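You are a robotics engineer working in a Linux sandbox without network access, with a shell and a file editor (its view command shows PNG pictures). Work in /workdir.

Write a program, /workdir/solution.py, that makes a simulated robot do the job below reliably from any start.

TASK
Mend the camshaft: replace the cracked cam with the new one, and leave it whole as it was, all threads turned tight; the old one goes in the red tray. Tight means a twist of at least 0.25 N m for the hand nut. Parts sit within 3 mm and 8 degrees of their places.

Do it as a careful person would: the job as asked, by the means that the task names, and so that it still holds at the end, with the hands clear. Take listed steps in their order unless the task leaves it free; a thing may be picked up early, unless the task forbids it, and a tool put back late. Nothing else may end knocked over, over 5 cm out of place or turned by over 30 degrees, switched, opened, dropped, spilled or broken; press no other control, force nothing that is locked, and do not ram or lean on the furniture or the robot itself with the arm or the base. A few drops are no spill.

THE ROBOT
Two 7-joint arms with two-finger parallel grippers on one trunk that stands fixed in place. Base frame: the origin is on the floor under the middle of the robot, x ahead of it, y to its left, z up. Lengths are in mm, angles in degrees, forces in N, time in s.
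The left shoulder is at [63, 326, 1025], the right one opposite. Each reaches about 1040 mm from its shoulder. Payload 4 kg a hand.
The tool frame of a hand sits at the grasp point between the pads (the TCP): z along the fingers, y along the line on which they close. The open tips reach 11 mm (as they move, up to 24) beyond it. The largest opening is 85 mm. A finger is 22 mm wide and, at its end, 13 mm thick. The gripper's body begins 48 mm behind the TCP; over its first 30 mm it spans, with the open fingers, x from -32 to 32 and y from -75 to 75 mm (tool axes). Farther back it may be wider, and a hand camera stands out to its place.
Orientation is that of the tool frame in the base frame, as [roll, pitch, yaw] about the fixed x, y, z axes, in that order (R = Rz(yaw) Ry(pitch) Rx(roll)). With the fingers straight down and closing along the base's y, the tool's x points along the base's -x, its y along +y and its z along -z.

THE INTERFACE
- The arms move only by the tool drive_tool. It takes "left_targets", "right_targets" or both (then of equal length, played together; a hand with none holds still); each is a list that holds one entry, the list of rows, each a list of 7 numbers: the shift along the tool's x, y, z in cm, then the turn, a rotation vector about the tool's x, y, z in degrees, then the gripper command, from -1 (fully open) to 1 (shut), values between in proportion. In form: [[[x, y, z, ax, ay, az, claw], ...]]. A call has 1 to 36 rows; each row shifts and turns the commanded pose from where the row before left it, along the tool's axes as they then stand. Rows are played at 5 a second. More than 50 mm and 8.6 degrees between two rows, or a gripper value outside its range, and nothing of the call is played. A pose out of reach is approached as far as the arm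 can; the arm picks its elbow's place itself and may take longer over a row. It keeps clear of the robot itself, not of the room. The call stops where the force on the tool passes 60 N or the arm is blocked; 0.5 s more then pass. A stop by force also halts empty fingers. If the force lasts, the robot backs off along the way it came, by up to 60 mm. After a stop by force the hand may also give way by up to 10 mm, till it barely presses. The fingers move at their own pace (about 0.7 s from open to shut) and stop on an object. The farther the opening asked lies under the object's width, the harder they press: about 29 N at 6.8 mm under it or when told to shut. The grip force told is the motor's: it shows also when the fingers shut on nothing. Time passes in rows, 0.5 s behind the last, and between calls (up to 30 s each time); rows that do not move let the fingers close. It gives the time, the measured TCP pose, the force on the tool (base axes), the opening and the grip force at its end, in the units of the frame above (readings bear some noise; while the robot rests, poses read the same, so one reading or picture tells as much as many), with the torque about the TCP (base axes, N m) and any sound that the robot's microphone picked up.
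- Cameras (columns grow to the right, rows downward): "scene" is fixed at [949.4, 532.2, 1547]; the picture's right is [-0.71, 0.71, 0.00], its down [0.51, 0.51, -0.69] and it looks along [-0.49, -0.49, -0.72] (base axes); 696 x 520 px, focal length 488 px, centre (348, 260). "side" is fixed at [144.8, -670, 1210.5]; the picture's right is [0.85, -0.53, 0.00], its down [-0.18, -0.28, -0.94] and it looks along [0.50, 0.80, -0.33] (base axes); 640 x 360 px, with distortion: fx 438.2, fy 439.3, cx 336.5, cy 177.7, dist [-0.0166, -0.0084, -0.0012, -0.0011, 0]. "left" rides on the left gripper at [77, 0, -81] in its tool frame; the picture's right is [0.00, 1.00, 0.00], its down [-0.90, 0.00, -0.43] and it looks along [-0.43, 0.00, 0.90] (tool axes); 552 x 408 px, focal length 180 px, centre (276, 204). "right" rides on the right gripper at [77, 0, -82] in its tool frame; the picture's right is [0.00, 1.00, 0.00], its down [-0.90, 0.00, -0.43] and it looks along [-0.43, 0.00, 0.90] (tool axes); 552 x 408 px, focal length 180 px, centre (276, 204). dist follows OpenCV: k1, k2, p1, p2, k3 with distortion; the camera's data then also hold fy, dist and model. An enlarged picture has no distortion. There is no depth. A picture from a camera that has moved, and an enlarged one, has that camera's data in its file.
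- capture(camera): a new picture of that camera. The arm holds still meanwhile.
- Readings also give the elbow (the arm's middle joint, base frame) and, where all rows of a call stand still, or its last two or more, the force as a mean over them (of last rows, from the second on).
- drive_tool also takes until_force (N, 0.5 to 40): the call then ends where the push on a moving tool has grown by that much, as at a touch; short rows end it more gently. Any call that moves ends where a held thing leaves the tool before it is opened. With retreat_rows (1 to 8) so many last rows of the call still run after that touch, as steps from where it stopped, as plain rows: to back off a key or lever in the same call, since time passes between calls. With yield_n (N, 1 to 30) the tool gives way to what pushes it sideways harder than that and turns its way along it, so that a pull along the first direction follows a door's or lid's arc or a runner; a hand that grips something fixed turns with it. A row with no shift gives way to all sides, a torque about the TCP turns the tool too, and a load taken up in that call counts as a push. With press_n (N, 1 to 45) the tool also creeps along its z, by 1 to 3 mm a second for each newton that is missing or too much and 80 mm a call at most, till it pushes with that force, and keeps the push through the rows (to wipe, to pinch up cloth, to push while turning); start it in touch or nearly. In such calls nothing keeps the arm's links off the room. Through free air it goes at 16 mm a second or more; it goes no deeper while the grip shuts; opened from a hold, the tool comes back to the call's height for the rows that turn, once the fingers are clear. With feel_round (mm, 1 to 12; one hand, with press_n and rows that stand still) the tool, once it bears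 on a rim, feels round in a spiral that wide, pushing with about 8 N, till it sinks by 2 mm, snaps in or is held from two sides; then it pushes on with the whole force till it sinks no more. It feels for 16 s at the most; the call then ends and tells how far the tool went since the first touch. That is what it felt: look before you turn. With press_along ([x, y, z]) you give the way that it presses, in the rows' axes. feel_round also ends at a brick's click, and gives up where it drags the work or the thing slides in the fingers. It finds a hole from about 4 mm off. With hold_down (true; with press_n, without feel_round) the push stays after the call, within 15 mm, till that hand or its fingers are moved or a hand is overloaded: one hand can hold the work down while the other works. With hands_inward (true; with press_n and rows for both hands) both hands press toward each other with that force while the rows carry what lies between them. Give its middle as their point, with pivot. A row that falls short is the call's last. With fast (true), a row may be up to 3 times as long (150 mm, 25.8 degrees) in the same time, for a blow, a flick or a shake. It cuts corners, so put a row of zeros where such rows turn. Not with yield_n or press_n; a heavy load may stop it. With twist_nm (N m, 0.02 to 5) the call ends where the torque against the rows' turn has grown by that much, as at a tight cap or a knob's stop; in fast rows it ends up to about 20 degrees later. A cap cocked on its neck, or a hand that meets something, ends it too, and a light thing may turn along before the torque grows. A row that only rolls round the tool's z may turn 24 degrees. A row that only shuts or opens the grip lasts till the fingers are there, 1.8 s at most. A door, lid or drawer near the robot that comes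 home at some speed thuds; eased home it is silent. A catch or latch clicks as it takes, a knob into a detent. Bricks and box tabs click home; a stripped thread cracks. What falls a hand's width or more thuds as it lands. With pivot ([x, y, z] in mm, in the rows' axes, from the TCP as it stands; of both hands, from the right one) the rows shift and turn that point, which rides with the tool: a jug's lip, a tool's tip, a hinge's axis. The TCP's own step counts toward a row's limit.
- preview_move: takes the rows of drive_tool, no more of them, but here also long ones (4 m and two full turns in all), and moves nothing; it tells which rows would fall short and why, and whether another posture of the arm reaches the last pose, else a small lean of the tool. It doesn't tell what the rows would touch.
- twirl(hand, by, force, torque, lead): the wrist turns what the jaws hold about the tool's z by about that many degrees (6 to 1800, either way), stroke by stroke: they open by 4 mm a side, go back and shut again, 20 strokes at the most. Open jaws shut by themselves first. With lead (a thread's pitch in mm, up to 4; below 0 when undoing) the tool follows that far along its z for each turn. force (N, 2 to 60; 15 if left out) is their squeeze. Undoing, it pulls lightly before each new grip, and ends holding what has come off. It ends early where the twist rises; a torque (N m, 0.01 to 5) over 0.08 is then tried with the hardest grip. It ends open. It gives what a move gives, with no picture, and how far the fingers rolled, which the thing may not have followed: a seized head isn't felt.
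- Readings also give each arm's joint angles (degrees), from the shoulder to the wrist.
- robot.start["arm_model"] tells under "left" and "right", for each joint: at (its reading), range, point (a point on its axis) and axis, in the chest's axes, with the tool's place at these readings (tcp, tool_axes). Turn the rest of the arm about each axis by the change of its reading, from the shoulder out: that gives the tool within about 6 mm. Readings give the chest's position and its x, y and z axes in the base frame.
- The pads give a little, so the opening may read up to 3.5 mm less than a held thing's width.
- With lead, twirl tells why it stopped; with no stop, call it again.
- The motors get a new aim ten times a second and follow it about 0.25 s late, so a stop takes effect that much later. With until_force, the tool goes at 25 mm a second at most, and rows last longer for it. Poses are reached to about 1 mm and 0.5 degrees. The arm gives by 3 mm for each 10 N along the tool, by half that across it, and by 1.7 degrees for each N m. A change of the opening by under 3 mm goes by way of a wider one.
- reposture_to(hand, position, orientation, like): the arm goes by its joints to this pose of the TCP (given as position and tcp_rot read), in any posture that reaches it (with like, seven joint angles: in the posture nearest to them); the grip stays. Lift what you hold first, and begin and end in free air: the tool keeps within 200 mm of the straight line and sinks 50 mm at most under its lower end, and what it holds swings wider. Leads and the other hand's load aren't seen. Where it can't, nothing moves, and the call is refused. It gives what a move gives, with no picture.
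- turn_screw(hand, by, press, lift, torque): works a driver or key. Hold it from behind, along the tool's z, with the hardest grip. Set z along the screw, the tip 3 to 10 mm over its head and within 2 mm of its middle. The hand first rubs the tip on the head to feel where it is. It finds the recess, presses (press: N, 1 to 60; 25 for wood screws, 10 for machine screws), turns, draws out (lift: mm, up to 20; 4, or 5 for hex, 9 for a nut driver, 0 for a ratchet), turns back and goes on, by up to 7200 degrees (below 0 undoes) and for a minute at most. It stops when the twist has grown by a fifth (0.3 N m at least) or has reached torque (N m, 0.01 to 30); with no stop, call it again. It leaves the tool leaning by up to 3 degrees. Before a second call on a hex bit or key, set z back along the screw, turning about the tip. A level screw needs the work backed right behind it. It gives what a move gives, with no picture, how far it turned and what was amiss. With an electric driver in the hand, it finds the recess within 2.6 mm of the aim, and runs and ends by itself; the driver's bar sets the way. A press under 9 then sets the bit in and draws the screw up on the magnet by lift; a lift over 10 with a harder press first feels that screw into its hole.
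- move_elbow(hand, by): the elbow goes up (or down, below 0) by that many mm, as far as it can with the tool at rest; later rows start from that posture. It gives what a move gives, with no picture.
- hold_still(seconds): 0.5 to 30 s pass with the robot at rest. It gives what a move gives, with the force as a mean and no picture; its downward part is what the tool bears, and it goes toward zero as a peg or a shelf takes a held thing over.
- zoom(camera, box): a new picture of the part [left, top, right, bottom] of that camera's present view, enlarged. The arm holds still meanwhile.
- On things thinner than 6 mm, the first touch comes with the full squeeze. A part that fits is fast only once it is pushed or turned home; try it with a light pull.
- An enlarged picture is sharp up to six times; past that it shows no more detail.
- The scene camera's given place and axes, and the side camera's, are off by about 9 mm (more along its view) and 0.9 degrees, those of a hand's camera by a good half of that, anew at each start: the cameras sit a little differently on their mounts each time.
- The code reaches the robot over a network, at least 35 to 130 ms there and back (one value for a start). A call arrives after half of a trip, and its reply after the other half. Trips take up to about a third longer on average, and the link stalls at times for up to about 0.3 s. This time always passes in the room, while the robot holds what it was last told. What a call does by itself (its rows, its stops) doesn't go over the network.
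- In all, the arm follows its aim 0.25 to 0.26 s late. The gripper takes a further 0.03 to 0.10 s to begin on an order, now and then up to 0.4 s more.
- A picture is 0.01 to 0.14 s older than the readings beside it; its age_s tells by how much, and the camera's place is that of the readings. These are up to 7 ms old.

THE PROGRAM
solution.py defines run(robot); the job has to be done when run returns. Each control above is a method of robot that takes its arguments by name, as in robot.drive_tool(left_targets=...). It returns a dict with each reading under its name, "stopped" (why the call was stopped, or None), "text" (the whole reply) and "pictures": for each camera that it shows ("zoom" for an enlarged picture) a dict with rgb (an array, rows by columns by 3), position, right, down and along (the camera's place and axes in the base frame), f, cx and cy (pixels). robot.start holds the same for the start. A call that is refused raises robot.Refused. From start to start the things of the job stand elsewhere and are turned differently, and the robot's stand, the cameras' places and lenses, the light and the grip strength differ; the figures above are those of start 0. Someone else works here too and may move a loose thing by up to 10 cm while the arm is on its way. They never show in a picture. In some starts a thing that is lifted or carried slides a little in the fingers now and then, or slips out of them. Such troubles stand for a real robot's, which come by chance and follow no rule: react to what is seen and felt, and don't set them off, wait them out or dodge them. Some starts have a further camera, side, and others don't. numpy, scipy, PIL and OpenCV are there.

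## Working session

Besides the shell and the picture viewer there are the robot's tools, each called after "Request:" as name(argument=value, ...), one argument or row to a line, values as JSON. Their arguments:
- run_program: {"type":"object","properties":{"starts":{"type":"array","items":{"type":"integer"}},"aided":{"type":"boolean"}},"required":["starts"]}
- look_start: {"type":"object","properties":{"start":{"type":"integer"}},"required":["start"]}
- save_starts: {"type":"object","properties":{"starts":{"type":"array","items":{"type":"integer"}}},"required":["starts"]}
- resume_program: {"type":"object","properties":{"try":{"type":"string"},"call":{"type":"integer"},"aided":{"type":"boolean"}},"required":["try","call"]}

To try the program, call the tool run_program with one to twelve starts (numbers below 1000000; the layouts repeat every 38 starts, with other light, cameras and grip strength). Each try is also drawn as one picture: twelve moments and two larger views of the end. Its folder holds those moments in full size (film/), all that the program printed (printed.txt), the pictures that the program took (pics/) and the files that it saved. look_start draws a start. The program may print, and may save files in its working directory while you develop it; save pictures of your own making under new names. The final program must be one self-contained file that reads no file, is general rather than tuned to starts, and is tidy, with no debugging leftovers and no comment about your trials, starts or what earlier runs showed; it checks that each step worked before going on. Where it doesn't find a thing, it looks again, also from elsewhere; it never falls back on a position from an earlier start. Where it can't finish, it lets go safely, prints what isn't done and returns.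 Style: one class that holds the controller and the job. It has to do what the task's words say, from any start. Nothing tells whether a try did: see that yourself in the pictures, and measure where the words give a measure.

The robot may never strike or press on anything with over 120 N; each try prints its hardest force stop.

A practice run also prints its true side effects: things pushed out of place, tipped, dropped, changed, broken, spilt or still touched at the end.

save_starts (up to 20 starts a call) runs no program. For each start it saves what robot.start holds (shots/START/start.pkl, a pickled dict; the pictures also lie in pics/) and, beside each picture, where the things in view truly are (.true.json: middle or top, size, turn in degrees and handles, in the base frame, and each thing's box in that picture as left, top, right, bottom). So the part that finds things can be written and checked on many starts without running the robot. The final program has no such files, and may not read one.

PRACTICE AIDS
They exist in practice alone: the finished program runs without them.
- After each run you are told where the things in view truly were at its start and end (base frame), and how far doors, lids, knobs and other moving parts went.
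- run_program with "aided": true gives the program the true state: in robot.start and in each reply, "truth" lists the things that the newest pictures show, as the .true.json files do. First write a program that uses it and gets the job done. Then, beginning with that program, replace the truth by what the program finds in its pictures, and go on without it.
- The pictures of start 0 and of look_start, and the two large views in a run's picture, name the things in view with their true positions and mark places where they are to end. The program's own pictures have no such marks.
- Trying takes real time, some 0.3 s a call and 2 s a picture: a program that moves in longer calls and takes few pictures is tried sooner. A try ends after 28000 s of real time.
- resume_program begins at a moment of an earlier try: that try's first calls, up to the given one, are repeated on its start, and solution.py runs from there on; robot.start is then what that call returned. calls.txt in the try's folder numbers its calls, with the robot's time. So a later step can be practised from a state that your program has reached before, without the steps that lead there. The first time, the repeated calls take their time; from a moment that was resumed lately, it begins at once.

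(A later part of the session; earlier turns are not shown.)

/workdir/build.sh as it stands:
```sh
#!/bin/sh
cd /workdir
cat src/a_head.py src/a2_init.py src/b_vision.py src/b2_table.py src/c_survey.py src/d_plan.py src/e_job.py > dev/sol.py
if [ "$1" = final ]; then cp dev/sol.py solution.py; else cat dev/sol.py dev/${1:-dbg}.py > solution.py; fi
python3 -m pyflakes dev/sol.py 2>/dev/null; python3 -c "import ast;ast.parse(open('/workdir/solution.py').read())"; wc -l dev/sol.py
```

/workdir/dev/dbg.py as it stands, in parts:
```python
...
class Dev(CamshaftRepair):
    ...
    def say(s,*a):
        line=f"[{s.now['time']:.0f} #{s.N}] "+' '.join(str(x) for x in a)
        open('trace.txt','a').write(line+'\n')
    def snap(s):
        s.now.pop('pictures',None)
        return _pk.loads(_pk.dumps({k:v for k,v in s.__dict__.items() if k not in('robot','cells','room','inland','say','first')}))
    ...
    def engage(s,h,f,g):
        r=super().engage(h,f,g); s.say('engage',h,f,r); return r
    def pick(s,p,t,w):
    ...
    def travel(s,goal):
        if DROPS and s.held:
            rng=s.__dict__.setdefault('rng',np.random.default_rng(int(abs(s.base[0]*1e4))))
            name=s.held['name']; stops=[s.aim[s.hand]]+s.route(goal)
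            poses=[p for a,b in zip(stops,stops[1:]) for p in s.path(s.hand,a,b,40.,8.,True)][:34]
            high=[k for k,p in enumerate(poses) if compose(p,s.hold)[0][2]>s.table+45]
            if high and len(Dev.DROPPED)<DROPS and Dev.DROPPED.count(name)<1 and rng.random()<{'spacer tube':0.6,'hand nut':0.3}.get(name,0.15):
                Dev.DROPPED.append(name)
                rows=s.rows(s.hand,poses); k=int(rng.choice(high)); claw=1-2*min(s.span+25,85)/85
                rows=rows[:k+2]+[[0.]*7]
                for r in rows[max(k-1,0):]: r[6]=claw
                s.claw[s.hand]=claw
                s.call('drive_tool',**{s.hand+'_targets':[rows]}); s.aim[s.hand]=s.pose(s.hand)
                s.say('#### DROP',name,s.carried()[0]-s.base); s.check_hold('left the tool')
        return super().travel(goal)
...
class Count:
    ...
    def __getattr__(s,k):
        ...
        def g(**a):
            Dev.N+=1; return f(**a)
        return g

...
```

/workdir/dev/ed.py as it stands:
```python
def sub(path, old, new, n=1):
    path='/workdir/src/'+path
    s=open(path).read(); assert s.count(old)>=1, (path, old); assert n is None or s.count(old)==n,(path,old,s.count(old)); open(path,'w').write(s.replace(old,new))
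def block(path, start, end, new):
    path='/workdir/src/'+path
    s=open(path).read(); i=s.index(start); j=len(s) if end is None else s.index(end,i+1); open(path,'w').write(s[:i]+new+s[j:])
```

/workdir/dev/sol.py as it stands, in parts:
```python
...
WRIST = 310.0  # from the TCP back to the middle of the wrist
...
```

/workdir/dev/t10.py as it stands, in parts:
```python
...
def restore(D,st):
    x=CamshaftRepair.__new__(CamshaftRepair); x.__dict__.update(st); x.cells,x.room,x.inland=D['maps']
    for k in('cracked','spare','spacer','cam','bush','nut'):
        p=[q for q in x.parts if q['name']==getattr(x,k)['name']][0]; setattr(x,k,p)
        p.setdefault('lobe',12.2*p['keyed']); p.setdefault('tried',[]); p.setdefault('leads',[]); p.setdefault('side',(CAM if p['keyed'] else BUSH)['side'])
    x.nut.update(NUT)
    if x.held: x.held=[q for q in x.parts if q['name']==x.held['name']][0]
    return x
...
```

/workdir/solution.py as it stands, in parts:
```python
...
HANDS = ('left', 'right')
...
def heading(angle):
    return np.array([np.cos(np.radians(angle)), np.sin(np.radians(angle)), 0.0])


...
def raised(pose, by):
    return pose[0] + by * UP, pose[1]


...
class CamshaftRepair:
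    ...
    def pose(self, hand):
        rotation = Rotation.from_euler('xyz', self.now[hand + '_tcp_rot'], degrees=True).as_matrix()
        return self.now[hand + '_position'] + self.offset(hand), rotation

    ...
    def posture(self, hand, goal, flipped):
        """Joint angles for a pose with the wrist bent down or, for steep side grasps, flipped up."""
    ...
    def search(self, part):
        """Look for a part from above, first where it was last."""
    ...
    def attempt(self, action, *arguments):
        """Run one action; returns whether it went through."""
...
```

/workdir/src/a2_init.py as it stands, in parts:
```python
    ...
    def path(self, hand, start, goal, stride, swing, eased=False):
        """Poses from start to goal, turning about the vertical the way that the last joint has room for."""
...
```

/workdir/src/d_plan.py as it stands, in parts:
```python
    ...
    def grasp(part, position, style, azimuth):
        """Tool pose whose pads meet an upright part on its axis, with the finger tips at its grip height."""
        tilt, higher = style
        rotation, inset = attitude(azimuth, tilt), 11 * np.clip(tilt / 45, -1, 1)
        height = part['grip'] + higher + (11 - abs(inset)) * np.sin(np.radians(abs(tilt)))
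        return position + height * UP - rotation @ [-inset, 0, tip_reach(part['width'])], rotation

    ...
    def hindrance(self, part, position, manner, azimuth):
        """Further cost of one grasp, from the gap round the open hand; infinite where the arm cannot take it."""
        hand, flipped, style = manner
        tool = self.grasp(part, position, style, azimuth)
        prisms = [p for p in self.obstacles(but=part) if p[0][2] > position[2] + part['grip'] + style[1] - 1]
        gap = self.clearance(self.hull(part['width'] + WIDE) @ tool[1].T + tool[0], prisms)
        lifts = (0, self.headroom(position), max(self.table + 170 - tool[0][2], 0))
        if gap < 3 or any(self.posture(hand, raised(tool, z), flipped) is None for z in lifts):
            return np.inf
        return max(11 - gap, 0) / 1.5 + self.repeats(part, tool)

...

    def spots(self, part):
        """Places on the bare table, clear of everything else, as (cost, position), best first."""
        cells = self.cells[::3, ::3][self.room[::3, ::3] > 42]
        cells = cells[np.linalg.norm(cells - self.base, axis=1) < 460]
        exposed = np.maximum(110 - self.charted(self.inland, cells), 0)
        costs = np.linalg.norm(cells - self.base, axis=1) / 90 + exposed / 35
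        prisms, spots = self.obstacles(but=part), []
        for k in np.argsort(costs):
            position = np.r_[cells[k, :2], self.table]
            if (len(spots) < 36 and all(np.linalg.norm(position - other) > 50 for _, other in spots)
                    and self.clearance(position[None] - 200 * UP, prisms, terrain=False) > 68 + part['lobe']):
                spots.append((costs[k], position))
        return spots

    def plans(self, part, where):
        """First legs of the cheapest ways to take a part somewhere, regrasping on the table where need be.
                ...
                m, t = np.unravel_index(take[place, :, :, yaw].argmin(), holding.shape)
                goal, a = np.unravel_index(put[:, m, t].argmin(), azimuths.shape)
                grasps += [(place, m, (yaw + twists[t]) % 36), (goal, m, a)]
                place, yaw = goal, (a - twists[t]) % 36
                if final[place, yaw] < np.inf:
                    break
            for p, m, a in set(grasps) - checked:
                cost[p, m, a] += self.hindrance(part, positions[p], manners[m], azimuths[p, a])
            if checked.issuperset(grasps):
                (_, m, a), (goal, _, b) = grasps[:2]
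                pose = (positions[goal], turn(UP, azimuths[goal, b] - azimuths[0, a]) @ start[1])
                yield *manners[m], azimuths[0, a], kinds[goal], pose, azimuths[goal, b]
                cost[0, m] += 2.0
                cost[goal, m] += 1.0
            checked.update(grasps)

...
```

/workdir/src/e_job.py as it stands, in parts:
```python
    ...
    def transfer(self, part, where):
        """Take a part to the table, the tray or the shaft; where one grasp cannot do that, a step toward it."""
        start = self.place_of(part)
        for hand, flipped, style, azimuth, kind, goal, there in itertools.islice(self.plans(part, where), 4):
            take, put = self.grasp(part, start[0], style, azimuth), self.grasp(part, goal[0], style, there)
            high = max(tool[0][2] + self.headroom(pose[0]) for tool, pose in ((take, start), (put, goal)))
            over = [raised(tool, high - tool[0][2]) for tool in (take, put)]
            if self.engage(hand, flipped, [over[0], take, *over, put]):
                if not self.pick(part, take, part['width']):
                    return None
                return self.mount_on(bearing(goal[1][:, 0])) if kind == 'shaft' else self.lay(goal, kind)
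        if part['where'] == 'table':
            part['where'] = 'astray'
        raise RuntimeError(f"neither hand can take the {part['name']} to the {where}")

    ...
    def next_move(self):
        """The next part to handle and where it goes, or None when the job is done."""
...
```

```bash
cd /workdir && ./build.sh final && cmp solution.py dev/sol.py && md5sum solution.py && tail -5 solution.py
```

```text
1541 dev/sol.py
f2fd8819f28284acbaf5dfa6ab8a5310  solution.py
        self.report()


def run(robot):
    CamshaftRepair(robot).run()
```

Request:
run_program(
  starts=[120,121,122,123,124,125,126,127,128,129,130,131],
)

```text
start 120: the program ran to its end; ended at 1055 s after 277 calls; force stops 0; side effects: none; picture: runs/025_start120/film.png
truly, at the start (base frame, mm): cam middle [789.0, 253.0, 748.0], turned 113.0 degrees; spacer tube middle [685.0, -100.0, 816.0], turned -90.0 degrees; cam middle [673.0, -100.0, 854.0], turned -90.0 degrees; bearing bush middle [685.0, -100.0, 870.0], turned -90.0 degrees; hand nut middle [685.0, -100.0, 890.0], turned -90.0 degrees; cracked cam middle [673.0, -100.0, 778.0], turned -90.0 degrees; worn tray top [747.0, -357.0, 744.0], turned -121.0 degrees
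truly, at the end (base frame, mm): cam middle [673.0, -100.0, 778.0], turned -90.0 degrees; spacer tube middle [685.0, -100.0, 816.0], turned -87.0 degrees; cam middle [672.0, -100.0, 854.0], turned -90.0 degrees; bearing bush middle [686.0, -100.0, 870.0], turned -86.0 degrees; hand nut middle [685.0, -100.0, 890.0], turned 61.0 degrees; cracked cam middle [733.0, -360.0, 752.0], turned -90.0 degrees; worn tray top [747.0, -357.0, 744.0], turned -121.0 degrees
Done: the new cam is in, the hand nut is tight and the cracked cam lies in the tray.

start 121: the program ran to its end; ended at 1063 s after 287 calls; force stops 0; side effects: none; picture: runs/025_start121/film.png
truly, at the start (base frame, mm): cam middle [645.0, 257.0, 748.0], turned 129.0 degrees; spacer tube middle [685.0, -50.0, 816.0], turned -90.0 degrees; cam middle [673.0, -50.0, 854.0], turned -90.0 degrees; bearing bush middle [685.0, -50.0, 870.0], turned -90.0 degrees; hand nut middle [685.0, -50.0, 890.0], turned -90.0 degrees; cracked cam middle [673.0, -50.0, 778.0], turned -90.0 degrees; worn tray top [687.0, -223.0, 744.0], turned -76.0 degrees
truly, at the end (base frame, mm): cam middle [673.0, -50.0, 778.0], turned -90.0 degrees; spacer tube middle [684.0, -50.0, 816.0], turned -91.0 degrees; cam middle [672.0, -50.0, 854.0], turned -90.0 degrees; bearing bush middle [685.0, -50.0, 870.0], turned -89.0 degrees; hand nut middle [685.0, -50.0, 890.0], turned 41.0 degrees; cracked cam middle [677.0, -223.0, 752.0], turned -80.0 degrees; worn tray top [687.0, -223.0, 744.0], turned -76.0 degrees
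Done: the new cam is in, the hand nut is tight and the cracked cam lies in the tray.

start 122: the program ran to its end; ended at 1057 s after 293 calls; force stops 0; side effects: none; picture: runs/025_start122/film.png
truly, at the start (base frame, mm): cam middle [623.0, 145.0, 748.0], turned 49.0 degrees; spacer tube middle [585.0, 0.0, 816.0], turned -90.0 degrees; cam middle [573.0, 0.0, 854.0], turned -90.0 degrees; bearing bush middle [585.0, 0.0, 870.0], turned -90.0 degrees; hand nut middle [585.0, 0.0, 890.0], turned -90.0 degrees; cracked cam middle [573.0, 0.0, 778.0], turned -90.0 degrees; worn tray top [536.0, -185.0, 744.0], turned -94.0 degrees; red tray middle [536.0, -185.0, 757.0], turned -94.0 degrees
truly, at the end (base frame, mm): cam middle [573.0, 0.0, 778.0], turned -90.0 degrees; spacer tube middle [585.0, -1.0, 816.0], turned -90.0 degrees; cam middle [573.0, 0.0, 854.0], turned -90.0 degrees; bearing bush middle [584.0, 0.0, 870.0], turned -91.0 degrees; hand nut middle [585.0, 0.0, 890.0], turned -122.0 degrees; cracked cam middle [525.0, -189.0, 752.0], turned -70.0 degrees; worn tray top [536.0, -185.0, 744.0], turned -94.0 degrees
Done: the new cam is in, the hand nut is tight and the cracked cam lies in the tray.

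start 123: the program ran to its end; ended at 977 s after 258 calls; force stops 0; side effects: none; picture: runs/025_start123/film.png
truly, at the start (base frame, mm): cam middle [658.0, 177.0, 748.0], turned -115.0 degrees; spacer tube middle [635.0, -50.0, 816.0], turned -90.0 degrees; cam middle [623.0, -50.0, 854.0], turned -90.0 degrees; bearing bush middle [635.0, -50.0, 870.0], turned -90.0 degrees; hand nut middle [635.0, -50.0, 890.0], turned -90.0 degrees; cracked cam middle [623.0, -50.0, 778.0], turned -90.0 degrees; worn tray top [753.0, -299.0, 744.0], turned -98.0 degrees
truly, at the end (base frame, mm): cam middle [623.0, -50.0, 778.0], turned -90.0 degrees; spacer tube middle [635.0, -49.0, 816.0], turned -90.0 degrees; cam middle [623.0, -50.0, 854.0], turned -90.0 degrees; bearing bush middle [635.0, -49.0, 870.0], turned -90.0 degrees; hand nut middle [635.0, -50.0, 890.0], turned 52.0 degrees; cracked cam middle [739.0, -298.0, 752.0], turned -90.0 degrees; worn tray top [753.0, -299.0, 744.0], turned -98.0 degrees
Done: the new cam is in, the hand nut is tight and the cracked cam lies in the tray.

start 124: the program ran to its end; ended at 989 s after 280 calls; force stops 0; side effects: none; picture: runs/025_start124/film.png
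truly, at the start (base frame, mm): cam middle [390.0, -89.0, 748.0], turned -20.0 degrees; spacer tube middle [485.0, -100.0, 816.0], turned -90.0 degrees; cam middle [473.0, -100.0, 854.0], turned -90.0 degrees; bearing bush middle [485.0, -100.0, 870.0], turned -90.0 degrees; hand nut middle [485.0, -100.0, 890.0], turned -90.0 degrees; cracked cam middle [473.0, -100.0, 778.0], turned -90.0 degrees; worn tray top [449.0, -271.0, 744.0], turned -95.0 degrees; red tray middle [449.0, -271.0, 757.0], turned -95.0 degrees
truly, at the end (base frame, mm): cam middle [473.0, -99.0, 778.0], turned -90.0 degrees; spacer tube middle [485.0, -101.0, 816.0], turned -91.0 degrees; cam middle [473.0, -100.0, 854.0], turned -90.0 degrees; bearing bush middle [485.0, -101.0, 870.0], turned -92.0 degrees; hand nut middle [485.0, -100.0, 890.0], turned 93.0 degrees; cracked cam middle [440.0, -280.0, 752.0], turned -50.0 degrees; worn tray top [449.0, -271.0, 744.0], turned -95.0 degrees; red tray middle [449.0, -271.0, 757.0], turned -95.0 degrees
Done: the new cam is in, the hand nut is tight and the cracked cam lies in the tray.

start 125: the program ran to its end; ended at 1223 s after 328 calls; force stops 0; side effects: none; picture: runs/025_start125/film.png
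truly, at the start (base frame, mm): cam middle [540.0, 177.0, 748.0], turned 39.0 degrees; spacer tube middle [535.0, 50.0, 816.0], turned -90.0 degrees; cam middle [523.0, 50.0, 854.0], turned -90.0 degrees; bearing bush middle [535.0, 50.0, 870.0], turned -90.0 degrees; hand nut middle [535.0, 50.0, 890.0], turned -90.0 degrees; cracked cam middle [523.0, 50.0, 778.0], turned -90.0 degrees; worn tray top [560.0, -182.0, 744.0], turned -67.0 degrees; red tray middle [560.0, -182.0, 757.0], turned -67.0 degrees
truly, at the end (base frame, mm): cam middle [522.0, 50.0, 778.0], turned -90.0 degrees; spacer tube middle [535.0, 51.0, 816.0], turned -96.0 degrees; cam middle [523.0, 50.0, 854.0], turned -90.0 degrees; bearing bush middle [535.0, 50.0, 870.0], turned -142.0 degrees; hand nut middle [535.0, 50.0, 890.0], turned 83.0 degrees; cracked cam middle [552.0, -187.0, 752.0], turned -70.0 degrees; worn tray top [560.0, -182.0, 744.0], turned -67.0 degrees
Setback: the bearing bush slipped out of the fingers
Setback: the new cam slipped out of the fingers
Setback: the new cam slipped out of the fingers
Done: the new cam is in, the hand nut is tight and the cracked cam lies in the tray.

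start 126: the program ran to its end; ended at 1047 s after 280 calls; force stops 0; side effects: none; picture: runs/025_start126/film.png
truly, at the start (base frame, mm): cam middle [505.0, 85.0, 748.0], turned -35.0 degrees; spacer tube middle [535.0, -50.0, 816.0], turned -90.0 degrees; cam middle [523.0, -50.0, 854.0], turned -90.0 degrees; bearing bush middle [535.0, -50.0, 870.0], turned -90.0 degrees; hand nut middle [535.0, -50.0, 890.0], turned -90.0 degrees; cracked cam middle [523.0, -50.0, 778.0], turned -90.0 degrees; worn tray top [550.0, -283.0, 744.0], turned -62.0 degrees; red tray middle [550.0, -283.0, 757.0], turned -62.0 degrees
truly, at the end (base frame, mm): cam middle [523.0, -50.0, 778.0], turned -90.0 degrees; spacer tube middle [535.0, -50.0, 816.0], turned -88.0 degrees; cam middle [523.0, -50.0, 854.0], turned -90.0 degrees; bearing bush middle [536.0, -50.0, 870.0], turned -93.0 degrees; hand nut middle [535.0, -50.0, 890.0], turned 80.0 degrees; cracked cam middle [542.0, -288.0, 752.0], turned -79.0 degrees; worn tray top [550.0, -283.0, 744.0], turned -62.0 degrees; red tray middle [550.0, -283.0, 757.0], turned -62.0 degrees
Setback: the upper cam slipped out of the fingers
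Done: the new cam is in, the hand nut is tight and the cracked cam lies in the tray.

start 127: the program ran to its end; ended at 985 s after 276 calls; force stops 0; side effects: none; picture: runs/025_start127/film.png
truly, at the start (base frame, mm): cam middle [642.0, -59.0, 748.0], turned 64.0 degrees; spacer tube middle [535.0, -100.0, 816.0], turned -90.0 degrees; cam middle [523.0, -100.0, 854.0], turned -90.0 degrees; bearing bush middle [535.0, -100.0, 870.0], turned -90.0 degrees; hand nut middle [535.0, -100.0, 890.0], turned -90.0 degrees; cracked cam middle [523.0, -100.0, 778.0], turned -90.0 degrees; worn tray top [618.0, -334.0, 744.0], turned -111.0 degrees
truly, at the end (base frame, mm): cam middle [523.0, -100.0, 778.0], turned -90.0 degrees; spacer tube middle [535.0, -100.0, 816.0], turned -94.0 degrees; cam middle [522.0, -100.0, 854.0], turned -90.0 degrees; bearing bush middle [535.0, -100.0, 870.0], turned -93.0 degrees; hand nut middle [535.0, -100.0, 890.0], turned 78.0 degrees; cracked cam middle [602.0, -336.0, 752.0], turned -90.0 degrees; worn tray top [618.0, -334.0, 744.0], turned -111.0 degrees
Done: the new cam is in, the hand nut is tight and the cracked cam lies in the tray.

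start 128: the program ran to its end; ended at 1396 s after 426 calls; force stops 0; side effects: none; picture: runs/025_start128/film.png
truly, at the start (base frame, mm): cam middle [361.0, 546.0, 748.0], turned 10.0 degrees; spacer tube middle [449.0, 449.0, 816.0], turned -45.0 degrees; cam middle [440.0, 440.0, 854.0], turned -45.0 degrees; bearing bush middle [449.0, 449.0, 870.0], turned -45.0 degrees; hand nut middle [449.0, 449.0, 890.0], turned -45.0 degrees; cracked cam middle [440.0, 440.0, 778.0], turned -45.0 degrees; worn tray top [697.0, 208.0, 744.0], turned -62.0 degrees; camshaft leaflet middle [578.0, 680.0, 873.0], turned -61.0 degrees
truly, at the end (base frame, mm): cam middle [440.0, 441.0, 778.0], turned -45.0 degrees; spacer tube middle [449.0, 450.0, 816.0], turned -40.0 degrees; cam middle [441.0, 440.0, 854.0], turned -45.0 degrees; bearing bush middle [450.0, 448.0, 870.0], turned 145.0 degrees; hand nut middle [449.0, 449.0, 890.0], turned 154.0 degrees; cracked cam middle [690.0, 217.0, 752.0], turned -105.0 degrees; worn tray top [697.0, 208.0, 744.0], turned -62.0 degrees
Setback: the bearing bush slipped out of the fingers
Setback: the new cam slipped out of the fingers
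Setback: neither hand can take the new cam to the shaft
Setback: neither hand can take the new cam to the shaft
Setback: neither hand can take the new cam to the shaft
Done: the new cam is in, the hand nut is tight and the cracked cam lies in the tray.

start 129: the program ran to its end; ended at 1013 s after 281 calls; force stops 0; side effects: none; picture: runs/025_start129/film.png
truly, at the start (base frame, mm): cam middle [473.0, 131.0, 748.0], turned -28.0 degrees; spacer tube middle [535.0, 0.0, 816.0], turned -90.0 degrees; cam middle [523.0, 0.0, 854.0], turned -90.0 degrees; bearing bush middle [535.0, 0.0, 870.0], turned -90.0 degrees; hand nut middle [535.0, 0.0, 890.0], turned -90.0 degrees; cracked cam middle [523.0, 0.0, 778.0], turned -90.0 degrees; worn tray top [561.0, -163.0, 744.0], turned -92.0 degrees; red tray middle [561.0, -163.0, 757.0], turned -92.0 degrees
truly, at the end (base frame, mm): cam middle [523.0, 0.0, 778.0], turned -90.0 degrees; spacer tube middle [534.0, 0.0, 816.0], turned -93.0 degrees; cam middle [523.0, 0.0, 854.0], turned -90.0 degrees; bearing bush middle [534.0, 0.0, 870.0], turned -88.0 degrees; hand nut middle [535.0, 0.0, 890.0], turned 72.0 degrees; cracked cam middle [556.0, -154.0, 752.0], turned -140.0 degrees; worn tray top [561.0, -163.0, 744.0], turned -92.0 degrees
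Done: the new cam is in, the hand nut is tight and the cracked cam lies in the tray.

start 130: the program ran to its end; ended at 1011 s after 285 calls; force stops 0; side effects: none; picture: runs/025_start130/film.png
truly, at the start (base frame, mm): cam middle [572.0, 121.0, 748.0], turned -172.0 degrees; spacer tube middle [485.0, -50.0, 816.0], turned -90.0 degrees; cam middle [473.0, -50.0, 854.0], turned -90.0 degrees; bearing bush middle [485.0, -50.0, 870.0], turned -90.0 degrees; hand nut middle [485.0, -50.0, 890.0], turned -90.0 degrees; cracked cam middle [473.0, -50.0, 778.0], turned -90.0 degrees; worn tray top [563.0, -351.0, 744.0], turned -54.0 degrees; red tray middle [563.0, -351.0, 757.0], turned -54.0 degrees
truly, at the end (base frame, mm): cam middle [473.0, -50.0, 778.0], turned -90.0 degrees; spacer tube middle [485.0, -51.0, 816.0], turned -88.0 degrees; cam middle [473.0, -50.0, 854.0], turned -90.0 degrees; bearing bush middle [486.0, -50.0, 870.0], turned -88.0 degrees; hand nut middle [485.0, -50.0, 890.0], turned 85.0 degrees; cracked cam middle [549.0, -355.0, 752.0], turned -90.0 degrees; worn tray top [563.0, -351.0, 744.0], turned -54.0 degrees; red tray middle [563.0, -351.0, 757.0], turned -54.0 degrees
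Done: the new cam is in, the hand nut is tight and the cracked cam lies in the tray.

start 131: the program ran to its end; ended at 1065 s after 303 calls; force stops 0; side effects: none; picture: runs/025_start131/film.png
truly, at the start (base frame, mm): cam middle [660.0, 194.0, 748.0], turned 25.0 degrees; spacer tube middle [585.0, -50.0, 816.0], turned -90.0 degrees; cam middle [573.0, -50.0, 854.0], turned -90.0 degrees; bearing bush middle [585.0, -50.0, 870.0], turned -90.0 degrees; hand nut middle [585.0, -50.0, 890.0], turned -90.0 degrees; cracked cam middle [573.0, -50.0, 778.0], turned -90.0 degrees; worn tray top [537.0, -341.0, 744.0], turned -94.0 degrees
truly, at the end (base frame, mm): cam middle [573.0, -50.0, 778.0], turned -90.0 degrees; spacer tube middle [584.0, -50.0, 816.0], turned -90.0 degrees; cam middle [573.0, -50.0, 854.0], turned -90.0 degrees; bearing bush middle [585.0, -51.0, 870.0], turned -91.0 degrees; hand nut middle [585.0, -50.0, 890.0], turned 67.0 degrees; cracked cam middle [524.0, -339.0, 752.0], turned -100.0 degrees; worn tray top [537.0, -341.0, 744.0], turned -94.0 degrees; red tray middle [537.0, -341.0, 757.0], turned -94.0 degrees
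Done: the new cam is in, the hand nut is tight and the cracked cam lies in the tray.
```

View /workdir/runs/025_start128/film.png

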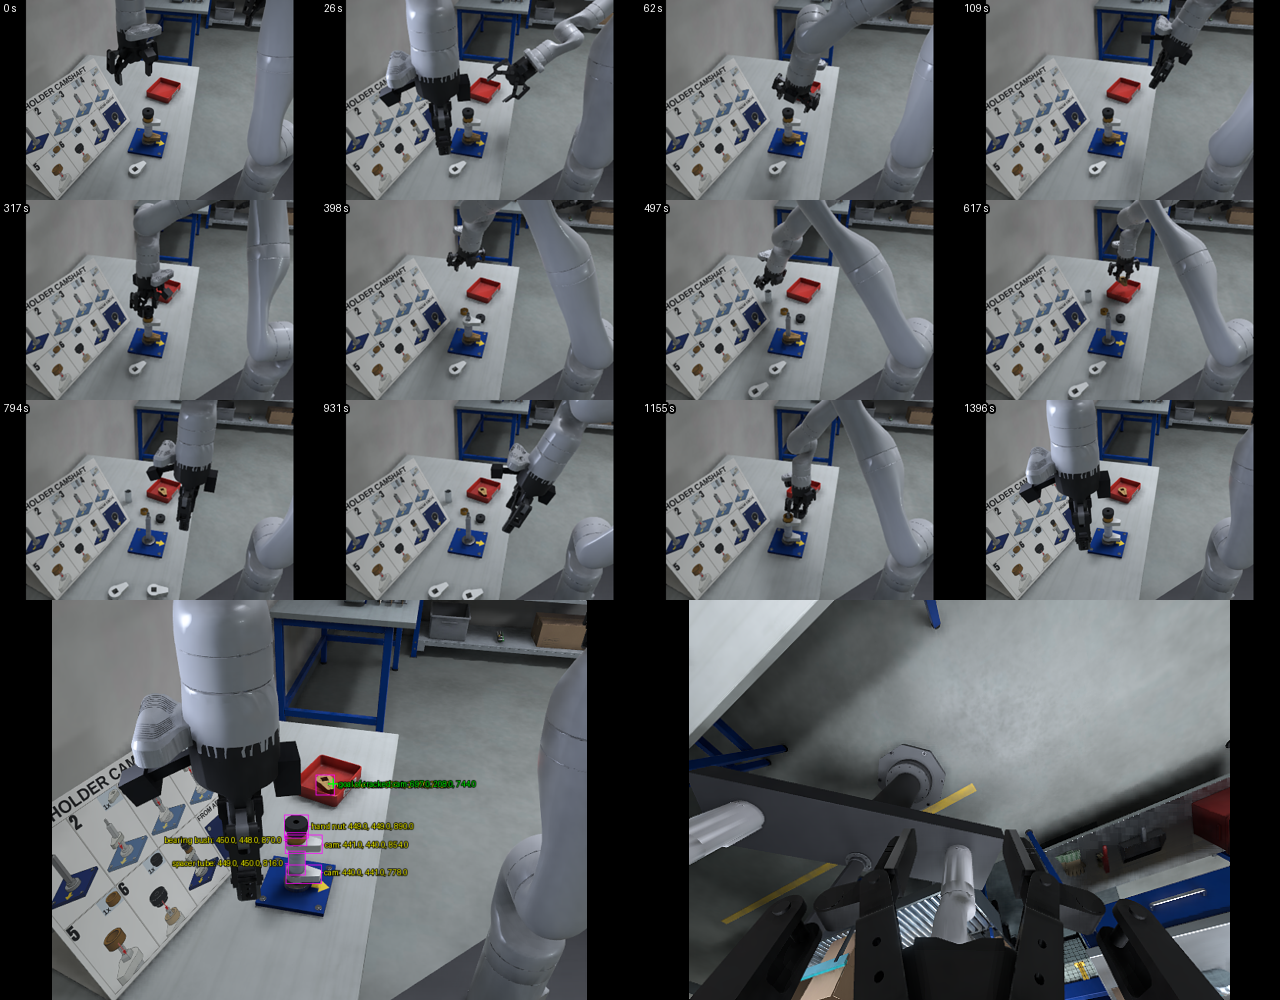

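```bash
cd /workdir; ls runs/025_start128 ; ls runs/025_start128/pics | wc -l; awk '$1>=165 && $1<=345 {printf "%s:%s:%s ", $1, int($2), substr($4,1,3)}' runs/025_start128/calls.txt | sed 's/[0-9]*:[0-9]*:dri //g'; echo; ls runs/025_start128/pics | grep png | tr '\n' ' '
```

```text
calls.txt
film
film.png
pics
printed.txt
solution.py
118
167:618:zoo 168:620:zoo 173:631:zoo 174:633:pre 176:635:pre 178:641:pre 182:654:zoo 189:668:pre 191:670:pre 193:677:pre 196:682:zoo 197:682:zoo 198:713:zoo 199:720:pre 203:731:zoo 210:749:zoo 215:758:zoo 216:761:pre 218:763:pre 220:766:pre 221:767:pre 222:768:pre 223:770:rep 224:771:pre 225:771:pre 226:772:rep 227:773:pre 228:793:rep 229:793:pre 232:799:zoo 238:811:zoo 239:817:pre 241:819:zoo 246:829:zoo 247:832:pre 249:835:pre 251:838:pre 252:839:rep 253:839:pre 254:840:pre 255:841:pre 256:842:rep 257:842:pre 258:842:pre 259:843:rep 260:844:pre 261:858:pre 264:863:zoo 270:875:zoo 271:881:pre 273:882:zoo 278:892:zoo 279:895:pre 281:898:pre 283:901:pre 284:902:rep 285:902:pre 286:903:pre 287:904:pre 288:905:rep 289:905:pre 290:905:pre 291:906:rep 292:907:pre 293:918:pre 296:923:zoo 297:925:pre 300:930:zoo 301:930:zoo 302:960:zoo 303:965:pre 305:976:rep 306:976:pre 309:981:zoo 315:993:zoo 318:1000:hol 320:1005:hol 322:1008:hol 327:1022:pre 329:1024:pre 331:1030:pre 334:1039:zoo 340:1051:zoo 
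000_left.png 000_right.png 000_scene.png 000_side.png 011_zoom.png 014_zoom.png 018_zoom.png 022_zoom.png 031_zoom.png 035_zoom.png 040_zoom.png 043_zoom.png 048_zoom.png 049_zoom.png 050_zoom.png 082_zoom.png 087_zoom.png 108_zoom.png 109_zoom.png 110_zoom.png 121_zoom.png 126_zoom.png 136_zoom.png 141_zoom.png 171_zoom.png 176_zoom.png 186_zoom.png 194_zoom.png 195_zoom.png 200_zoom.png 210_zoom.png 224_zoom.png 225_zoom.png 226_zoom.png 232_zoom.png 239_zoom.png 245_zoom.png 267_zoom.png 273_zoom.png 276_zoom.png 281_zoom.png 304_zoom.png 310_zoom.png 314_zoom.png 319_zoom.png 341_zoom.png 346_zoom.png 347_zoom.png 348_zoom.png 356_zoom.png 362_zoom.png 382_zoom.png 388_zoom.png 397_zoom.png 403_zoom.png 413_zoom.png 419_zoom.png 428_zoom.png 435_zoom.png 
```

```bash
cd /workdir && cp solution.py dev/final_025.py && python3 - <<'E'
s=open('/workdir/dev/dbg.py').read()
s=s.replace("""            Dev.N+=1; return f(**a)
""","""            Dev.N+=1; r=f(**a)
            if k=='preview_move' and 'every row is in reach' not in r['text']: open('trace.txt','a').write(f"   #{Dev.N} preview: {r['text'][:400]!r}\\n")
            return r
""").replace("r=super().engage(h,f,g); s.say('engage',h,f,r); return r","r=super().engage(h,f,g); s.say('engage',h,f,r,*([] if r else [g[min(1,len(g)-1)][0],g[0][1][:,2].round(2).tolist(),s.now[h+'_joint angles'],s.posture(h,g[min(1,len(g)-1)],f)])); return r")
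open('/workdir/dev/dbg.py','w').write(s)
E
./build.sh
```

```text
1541 dev/sol.py
```

Request:
run_program(
  starts=[128],
  aided=true,
)

```text
start 128: the program ran to its end; ended at 1022 s after 277 calls; force stops 0; side effects: none; picture: runs/026_start128/film.png
truly, at the start (base frame, mm): cam middle [361.0, 546.0, 748.0], turned 10.0 degrees; spacer tube middle [449.0, 449.0, 816.0], turned -45.0 degrees; cam middle [440.0, 440.0, 854.0], turned -45.0 degrees; bearing bush middle [449.0, 449.0, 870.0], turned -45.0 degrees; hand nut middle [449.0, 449.0, 890.0], turned -45.0 degrees; cracked cam middle [440.0, 440.0, 778.0], turned -45.0 degrees; worn tray top [697.0, 208.0, 744.0], turned -62.0 degrees; camshaft leaflet middle [578.0, 680.0, 873.0], turned -61.0 degrees
truly, at the end (base frame, mm): cam middle [441.0, 440.0, 778.0], turned -44.0 degrees; spacer tube middle [449.0, 450.0, 816.0], turned -43.0 degrees; cam middle [440.0, 440.0, 854.0], turned -45.0 degrees; bearing bush middle [449.0, 450.0, 870.0], turned -42.0 degrees; hand nut middle [449.0, 449.0, 890.0], turned 150.0 degrees; cracked cam middle [691.0, 212.0, 752.0], turned -105.0 degrees; worn tray top [698.0, 207.0, 744.0], turned -62.0 degrees
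Done: the new cam is in, the hand nut is tight and the cracked cam lies in the tray.
{}
```

```bash
cd /workdir && grep -c "preview:" runs/026_start128/trace.txt; grep "preview:" runs/026_start128/trace.txt | cut -c1-300 | head -5; ./build.sh && cat >> solution.py <<'E'

def run(robot):
    D=_pk.load(open('/workdir/runs/026_start128/log.pkl','rb'))
    st=[e[2] for e in D['log'] if e[0]=='state' and e[2]['cracked']['where']=='tray'][0]
    x=Dev.__new__(Dev); x.__dict__.update(st); x.cells,x.room,x.inland=D['maps']; x.first=D['first']; x.robot=Count(robot); x.SET=[]
    x.now.update({k:v for k,v in robot.start.items() if k!='pictures'}); x.aim={h:x.pose(h) for h in HANDS}; x.hand='left'
    T=robot.capture(camera='scene')['truth']; x.say([(t['name'],t.get('centre'),t.get('turn')) for t in T]); x.say(T[0])
    for p in (x.spare,x.cam,x.bush,x.spacer,x.nut): p['where']=None
    for p in (x.nut,x.bush,x.spacer,x.cam,x.spare): x.search(p)
    if x.spare['pose'][0][0]>x.cam['pose'][0][0] or 1:
        a,b=sorted((x.spare['pose'],x.cam['pose']),key=lambda q:(q[0]-x.base)@heading(x.nose)); x.cam['pose'],x.spare['pose']=a,b
    x.LOG.append(('state',0,x.snap()))
    for k in range(3): x.attempt(x.step)
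    _pk.dump(dict(log=Dev.LOG,maps=(x.cells,x.room,x.inland),end=x.snap(),first=x.first),open('log.pkl','wb'))
E
```

```text
2
   #123 preview: 'right hand would fall short: row 8, 9 (row 8: the arm would meet the other arm; short by 37.0 mm and 3.0 degrees; no clear posture reaches the last pose from here; it does with the tool turned by [4.0, 8.0, 12.0] degrees about the base axes)'
   #125 preview: 'right hand would fall short: row 5, 6 (row 5: the arm would meet the other arm; short by 42.0 mm and 3.0 degrees; no clear posture reaches the last pose from here; it does with the tool turned by [4.0, 8.0, 12.0] degrees about the base axes)'
1541 dev/sol.py
```

Request:
resume_program(
  try="025_start128",
  call=215,
  aided=true,
)

```text
start 128: the program ran to its end; ended at 1066 s after 84 calls; force stops 0; side effects: none; picture: runs/027_start128/film.png
truly, at the start (base frame, mm): cam middle [361.0, 546.0, 748.0], turned 10.0 degrees; spacer tube middle [449.0, 449.0, 816.0], turned -45.0 degrees; cam middle [440.0, 440.0, 854.0], turned -45.0 degrees; bearing bush middle [449.0, 449.0, 870.0], turned -45.0 degrees; hand nut middle [449.0, 449.0, 890.0], turned -45.0 degrees; cracked cam middle [440.0, 440.0, 778.0], turned -45.0 degrees; worn tray top [697.0, 208.0, 744.0], turned -62.0 degrees; camshaft leaflet middle [578.0, 680.0, 873.0], turned -61.0 degrees
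truly, at the end (base frame, mm): cam middle [258.0, 793.0, 748.0], turned 115.0 degrees; spacer tube middle [728.0, 389.0, 770.0], turned -41.0 degrees; cam middle [318.0, 636.0, 748.0], turned 5.0 degrees; bearing bush middle [613.0, 365.0, 748.0], turned -84.0 degrees; hand nut middle [532.0, 337.0, 752.0], turned 164.0 degrees; cracked cam middle [332.0, 853.0, 748.0], turned -45.0 degrees; worn tray top [697.0, 208.0, 744.0], turned -62.0 degrees; camshaft leaflet middle [578.0, 680.0, 873.0], turned -61.0 degrees
```

```bash
cd /workdir && grep -v "q 0\.[0-3]" runs/027_start128/trace.txt | cut -c1-330 | tail -42
```

```text
[782 #7] reposture_to left None [30.4, -12.5, -1.3, 115.2, 22.2, 73.4, -82.5]
[782 #8] engage left False True
[786 #12] overlook (np.float64(-81.27988990856075), False) 2
[786 #13] sight hand nut None q 0.62 [  83.1 -111.1   -0. ] shift [-0.9  0.9 -0. ] axis [-0.0, -0.0, 1.0]
[786 #14] engage left False True
[818 #18] overlook (np.float64(-122.44971927450841), False) 2
[818 #19] sight bearing bush None q 0.62 [164.4 -82.4  -0. ] shift [ 0.4  1.6 -0. ] axis [0.0, -0.0, 1.0]
[818 #20] engage left False True
[830 #24] overlook (np.float64(-153.3100230412077), False) 2
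[830 #25] sight spacer tube None q 0.65 [278.2 -58.   -0. ] shift [-1.8  2.  -0. ] axis [-0.0, -0.0, 1.0]
[830 #26] engage left False True
[845 #30] overlook (np.float64(142.6635885199306), False) 2
[845 #31] sight upper cam None q 0.67 [-90.5 110.7   0. ] shift [-2.5 -1.3  0. ] axis [-0.0, -0.0, 1.0]
[887 #34] reposture_to left None [22.7, -35.1, -0.5, 125.6, 20.1, 81.4, -70.0]
[887 #35] engage left False True
[890 #39] overlook (np.float64(85.30858007528555), False) 2
[890 #40] sight new cam None q 0.64 [-132.7  199.1    0. ] shift [-0.7 -0.9  0. ] axis [-0.0, -0.0, 1.0]
[890 #40] == transfer new cam table -> shaft [-90.5 110.7   0. ] -79
[937 #43] reposture_to right None [65.0, 46.6, 4.3, 54.0, 134.1, -36.0, -125.6]
   #44 preview: 'right hand would fall short: row 5, 6 (row 5: joint 7 at its end (1 is at the shoulder); short by 20.0 mm and 8.0 degrees; another posture of the arm reaches the last pose)'
[937 #44] engage right True False [359.9 549.6 763.4] [-0.01, 0.82, -0.57] [65.0, 46.6, 4.3, 54.0, 134.1, -36.0, -125.6] [  64.1   81.6    0.    35.8  115.1  -23.9 -101.1]
[953 #47] reposture_to right None [61.9, 46.9, -3.1, 53.5, -37.6, 34.4, 50.2]
[953 #48] engage right False True
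[953 #48] pick new cam z [-0.01, 0.82, -0.57] az 91 42.0
[958 #51] sight new cam table q 0.74 [-90.7 109.9  -0. ] shift [-0.2 -0.8 -0. ] axis [-0.0, -0.0, 1.0]
[967 #55] picked True 42.0 38.4 [60.7, 79.8, -13.3, 37.3, -43.7, 19.8, 69.0]
[970 #56]   stop stopped in row 10 (right hand): the held thing left the tool [366.5 538.4 926.6] [0.1, 1.2, -0.4] 30.1 
[972 #57] EXC RuntimeError('the new cam slipped out of the fingers') 
[985 #62] reposture_to left None [23.8, -33.9, -0.3, 125.2, 20.4, 81.2, -71.1]
[985 #63] engage left False True
[989 #67] overlook (np.float64(76.64065334400524), False) 2
[989 #68] sight new cam None q 0.66 [ 32.5 128.4   0.1] shift [0.5 0.4 0.1] axis [-0.0, -0.0, 1.0]
[989 #68] == transfer new cam table -> shaft [ 32.5 128.4   0. ] 138
[989 #69] engage left False True
[989 #69] pick new cam z [0.46, -0.19, -0.87] az -22 42.0
[1043 #72] sight new cam table q 0.78 [ 33.  126.6   0.2] shift [ 0.6 -1.8  0.2] axis [0.0, -0.0, 1.0]
[1052 #76] picked True 41.6 38.7 [93.5, -57.1, 123.6, 114.8, 49.7, 21.1, 27.2]
[1052 #76] lay table [-180.  348.    0.] -155 1.0
[1056 #78] fit_held new cam q 0.6 shift [ 0.1  0.2 -0. ] rot [0.  0.  0.4]
[1061 #80]   stop stopped in row 11 (left hand): TOUCH [266.3 795.5 765.9] [-0.9, 0.5, -0.3] 41.6 
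[1061 #80] bear_down 0.0 rests at 0.1
[1066 #83] sight new cam table q 0.77 [-179.7  349.2    0.1] shift [0.3 1.2 0.1] axis [0.0, 0.0, 1.0]
```

```bash
cd /workdir && tail -2 runs/027_start128/calls.txt; ./build.sh && cat >> solution.py <<'E'

def run(robot):
    D=_pk.load(open('/workdir/runs/027_start128/log.pkl','rb'))
    x=Dev.__new__(Dev); x.__dict__.update(D['end']); x.cells,x.room,x.inland=D['maps']; x.first=D['first']; x.robot=Count(robot); x.SET=[]
    x.now.update({k:v for k,v in robot.start.items() if k!='pictures'}); x.aim={h:x.pose(h) for h in HANDS}
    for k in range(3): x.attempt(x.step)
    _pk.dump(dict(log=Dev.LOG,maps=(x.cells,x.room,x.inland),end=x.snap(),first=x.first),open('log.pkl','wb'))
E
```

```text
298 1065.5 s drive_tool
299 1065.6 s zoom
1541 dev/sol.py
```

Request:
resume_program(
  try="027_start128",
  call=299,
  aided=true,
)

```text
start 128: the program ran to its end; ended at 1259 s after 61 calls; force stops 0; side effects: none; picture: runs/028_start128/film.png
truly, at the start (base frame, mm): cam middle [361.0, 546.0, 748.0], turned 10.0 degrees; spacer tube middle [449.0, 449.0, 816.0], turned -45.0 degrees; cam middle [440.0, 440.0, 854.0], turned -45.0 degrees; bearing bush middle [449.0, 449.0, 870.0], turned -45.0 degrees; hand nut middle [449.0, 449.0, 890.0], turned -45.0 degrees; cracked cam middle [440.0, 440.0, 778.0], turned -45.0 degrees; worn tray top [697.0, 208.0, 744.0], turned -62.0 degrees; camshaft leaflet middle [578.0, 680.0, 873.0], turned -61.0 degrees
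truly, at the end (base frame, mm): cam middle [440.0, 441.0, 778.0], turned -45.0 degrees; spacer tube middle [728.0, 389.0, 770.0], turned -41.0 degrees; cam middle [318.0, 636.0, 748.0], turned 5.0 degrees; bearing bush middle [613.0, 365.0, 748.0], turned -84.0 degrees; hand nut middle [532.0, 337.0, 752.0], turned 164.0 degrees; cracked cam middle [332.0, 853.0, 748.0], turned -45.0 degrees; worn tray top [697.0, 208.0, 744.0], turned -62.0 degrees; camshaft leaflet middle [578.0, 680.0, 873.0], turned -61.0 degrees; red tray middle [697.0, 208.0, 757.0], turned -62.0 degrees
```

```bash
cd /workdir && grep -v "q 0\.[0-3]" runs/028_start128/trace.txt | cut -c1-330 | tail -42
```

```text
[1067 #0] == transfer new cam table -> shaft [-179.7  349.2    0. ] -154
[1083 #5] reposture_to left None [-87.0, -6.6, 4.4, 133.0, 102.1, -36.3, -74.3]
   #6 preview: 'left hand would fall short: row 4, 5, 6 (row 4: joint 4 at its end (1 is at the shoulder); short by 131.0 mm and 7.0 degrees; another posture of the arm reaches the last pose)'
[1083 #6] engage left True False [263.  791.1 763.4] [0.57, 0.59, -0.57] [-87.0, -6.6, 4.4, 133.0, 102.1, -36.3, -74.3] [-84.9  58.4   0.  136.   34.2 -66.5   9.8]
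   #7 preview: 'left hand would fall short: row 4, 5, 6 (row 4: joint 4 at its end (1 is at the shoulder); short by 131.0 mm and 7.0 degrees; another posture of the arm reaches the last pose)'
[1090 #10] reposture_to left None [-84.9, -6.8, 6.3, 133.1, 102.0, -35.9, -74.1]
   #11 preview: 'left hand would fall short: row 4, 5, 6 (row 4: joint 4 at its end (1 is at the shoulder); short by 131.0 mm and 7.0 degrees; another posture of the arm reaches the last pose)'
[1090 #11] engage left True False [263.  791.1 763.4] [0.57, 0.59, -0.57] [-84.9, -6.8, 6.3, 133.1, 102.0, -35.9, -74.1] [-84.9  58.4   0.  136.   34.2 -66.5   9.8]
   #12 preview: 'left hand would fall short: row 4, 5, 6 (row 4: joint 4 at its end (1 is at the shoulder); short by 131.0 mm and 7.0 degrees; another posture of the arm reaches the last pose)'
[1096 #15] reposture_to left None [-84.6, -6.8, 6.5, 133.0, 102.5, -36.0, -74.6]
   #16 preview: 'left hand would fall short: row 4, 5, 6 (row 4: joint 4 at its end (1 is at the shoulder); short by 131.0 mm and 7.0 degrees; another posture of the arm reaches the last pose)'
[1096 #16] engage left True False [263.  791.1 763.4] [0.57, 0.59, -0.57] [-84.6, -6.8, 6.5, 133.0, 102.5, -36.0, -74.6] [-84.9  58.4   0.  136.   34.2 -66.5   9.8]
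[1106 #19] reposture_to left None [-65.6, 16.8, 0.6, 80.3, -0.3, 82.9, 40.1]
[1106 #20] engage left False True
[1106 #20] pick new cam z [0.0, 0.0, -1.0] az 26 42.0
[1111 #23] picked False 62.5 0.0 [-65.3, 43.5, 1.4, 91.0, -1.4, 45.5, 41.6]
[1111 #24] engage left False True
[1119 #28] overlook (np.float64(223.93280632967557), False) 2
[1119 #29] sight new cam None q 0.68 [-90.3 112.3  -0. ] shift [-2.3  0.3 -0. ] axis [-0.0, 0.0, 1.0]
[1119 #31] sight new cam None q 0.58 [-82.2 114.1   9.8] shift [ -2.1   0.7 -11.2] axis [-0.66, -0.15, 0.73]
[1119 #32] sight new cam None q 0.44 [-126.7  202.3   17.7] shift [-2.7  6.3 -3.3] axis [-0.55, -0.46, 0.7]
[1119 #38] == transfer new cam table -> shaft [-90.3 112.3   0. ] -74
[1204 #41] reposture_to right None [63.0, 48.9, 4.2, 49.4, 131.1, -42.3, -120.4]
   #42 preview: 'right hand would fall short: row 5, 6 (row 5: joint 7 at its end (1 is at the shoulder); short by 15.0 mm and 7.0 degrees; another posture of the arm reaches the last pose)'
[1204 #42] engage right True False [361.  551.3 763.4] [-0.08, 0.82, -0.57] [63.0, 48.9, 4.2, 49.4, 131.1, -42.3, -120.4] [  62.5   84.4    0.    28.8  119.7  -31.2 -103. ]
[1219 #45] reposture_to right None [61.6, 49.0, 0.3, 49.0, -44.4, 41.3, 57.4]
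[1219 #46] engage right False True
[1219 #46] pick new cam z [-0.08, 0.82, -0.57] az 96 42.0
[1224 #49] sight new cam table q 0.76 [-91.  111.5   0.1] shift [-0.7 -0.7  0.1] axis [0.0, -0.0, 1.0]
[1233 #53] picked True 42.0 38.5 [61.4, 81.6, -5.6, 31.2, -52.7, 29.5, 73.7]
[1238 #55] fit_held new cam q 0.69 shift [-0.1  0.1  0. ] rot [ 0.   0.  -0.1]
[1250 #58] slide to 33.0 True [-0.1  0.5 32.3]
[1251 #59]   stop stopped in row 3 (right hand): TOUCH [441.3 443.8 794.1] [-0.3, -0.4, 0.1] 42.0 
[1251 #59] bear_down 30.0 rests at -0.1
```

```bash
cd /workdir && cat > /tmp/e7.py <<'E'
import sys; sys.path.insert(0,'/workdir/dev')
from ed import *
P='d_plan.py'
sub(P,'''    def spots(self, part):''','''    def cramped(self, hand, start, goal):
        """Whether the straight way between two tool poses takes the wrist too near the shoulder."""
        wrists = np.array([p - WRIST * r[:, 2] for p, r in self.path(hand, start, goal, 60, 45)])
        return np.linalg.norm((wrists - self.shoulder[hand])[:, :2], axis=1).min() < 245

    def spots(self, part):''')
sub(P,'''            if checked.issuperset(grasps):
''','''            tools = [self.grasp(part, positions[p], manners[m][2], azimuths[p, a]) for p, m, a in grasps]
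            for k in range(0, len(grasps), 2):
                if self.cramped(manners[grasps[k][1]][0], *tools[k:k + 2]):
                    cost[grasps[k if kinds[grasps[k + 1][0]] == 'shaft' else k + 1]] = np.inf
            if checked.issuperset(grasps) and all(cost[grasp] < np.inf for grasp in grasps):
''')
sub('e_job.py','itertools.islice(self.plans(part, where), 4)','itertools.islice(self.plans(part, where), 7)')
E
python3 /tmp/e7.py && ./build.sh && cat > dev/t25.py <<'E'
import sys,pickle,glob,time; sys.path.insert(0,'/workdir/dev')
from t10 import *
from multiprocessing import Pool
def one(run):
    try: D=pickle.load(open(run+'/log.pkl','rb'))
    except Exception: return run,[]
    out=[]
    for st in [e[2] for e in D['log'] if e[0]=='state']+[D['end']]:
        if st['base'] is None: continue
        x=restore(D,st)
        if x.tray is None or x.held or any(p['where'] in(None,'astray') for p in x.parts) or not x.next_move(): continue
        part,where=x.next_move(); r=[]
        for w in (0,1):
            if w: del x.cramped
            else: x.cramped=lambda *a:False
            t=time.time(); p=next(x.plans(part,where),None); r.append(p and (p[0],p[1],p[2],round(p[3]),str(p[4]),(p[5][0]-x.base).round().tolist(),round(p[6])))
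        if r[0]!=r[1] or r[1] is None: out.append(f"{part['name']} {where} {r[0]} -> {r[1]} {time.time()-t:.1f}s")
    return run,out
if __name__=='__main__':
    for run,o in Pool(2).imap(one,sorted(r for a in sys.argv[1:] for r in glob.glob('/workdir/runs/'+a))):
        for l in o: print(run[-12:],l,flush=True)
E
time python3 dev/t25.py '022_*' '026_*' '027_*' '014_*'
```

```text
1550 dev/sol.py
/014_start35 cracked cam tray ('left', True, (55, 0.0), 350, 'table', [0.0, 384.0, 0.0], 330) -> ('left', True, (55, 0.0), 360, 'table', [36.0, 420.0, 0.0], 400) 8.2s
022_start106 bearing bush shaft ('left', False, (30, 0.0), 5, 'shaft', [0.0, 0.0, 122.0], 5) -> ('left', False, (15, 0.0), 15, 'shaft', [0.0, 0.0, 122.0], 15) 1.3s
027_start128 new cam shaft ('left', False, (30, 0.0), -22, 'table', [-180.0, 348.0, 0.0], 45) -> ('left', False, (30, 0.0), -22, 'table', [420.0, -132.0, 0.0], 5) 17.9s
027_start128 new cam shaft ('left', True, (55, 0.0), 46, 'shaft', [0.0, 0.0, 30.0], 65) -> ('left', False, (0, 0.0), 26, 'table', [-216.0, 120.0, 0.0], 65) 1.8s
real	7m9.659s
user	12m52.374s
sys	0m14.357s
```

```bash
cd /workdir && python3 - <<'E'
import sys; sys.path.insert(0,'/workdir/dev')
from ed import *
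sub('d_plan.py','''        if gap < 3 or any(self.posture(hand, raised(tool, z), flipped) is None for z in lifts):
''','''        if (gap < 3 or self.cramped(hand, tool, tool)
                or any(self.posture(hand, raised(tool, z), flipped) is None for z in lifts)):
''')
E
grep -h " cal " runs/01[3469]_*/trace.txt runs/02[23]_*/trace.txt -m1 -H | sed 's/.*start\([0-9]*\).*cal [a-z]* \(\[[^]]*\]\) \([-0-9.]*\).*/\1 \2 \3/' | tr -d '[]' | awk '{print $1%38, int($2+.5), int($3+.5), int($5)}' | sort -n -u -k1,1 | tr '\n' ';'; ./build.sh && echo "DROPS=3" >> solution.py; sed -i "s/.get(name,0.15)/.get(name,0.15)+0.2*('cam' in name)/" solution.py
```

```text
0 585 50 -179;1 635 51 179;2 534 -99 179;3 635 -98 -179;4 485 51 -179;5 685 50 179;7 684 -50 -179;8 584 0 -179;9 636 -50 180;11 535 50 -179;12 536 -50 -180;13 534 -99 180;15 536 0 -179;16 487 -48 179;17 585 -49 179;18 584 -48 179;19 636 0 -179;20 583 -49 -179;21 586 -99 179;22 586 -1 -179;23 635 0 -179;24 585 -48 -179;25 585 101 -179;26 585 50 -179;27 635 50 -179;28 485 0 -180;29 535 100 -179;30 413 484 -135;31 586 50 -179;32 534 -49 179;33 535 0 180;34 636 -98 -180;35 485 0 180;36 635 1 -179;37 585 0 -179;1551 dev/sol.py
```

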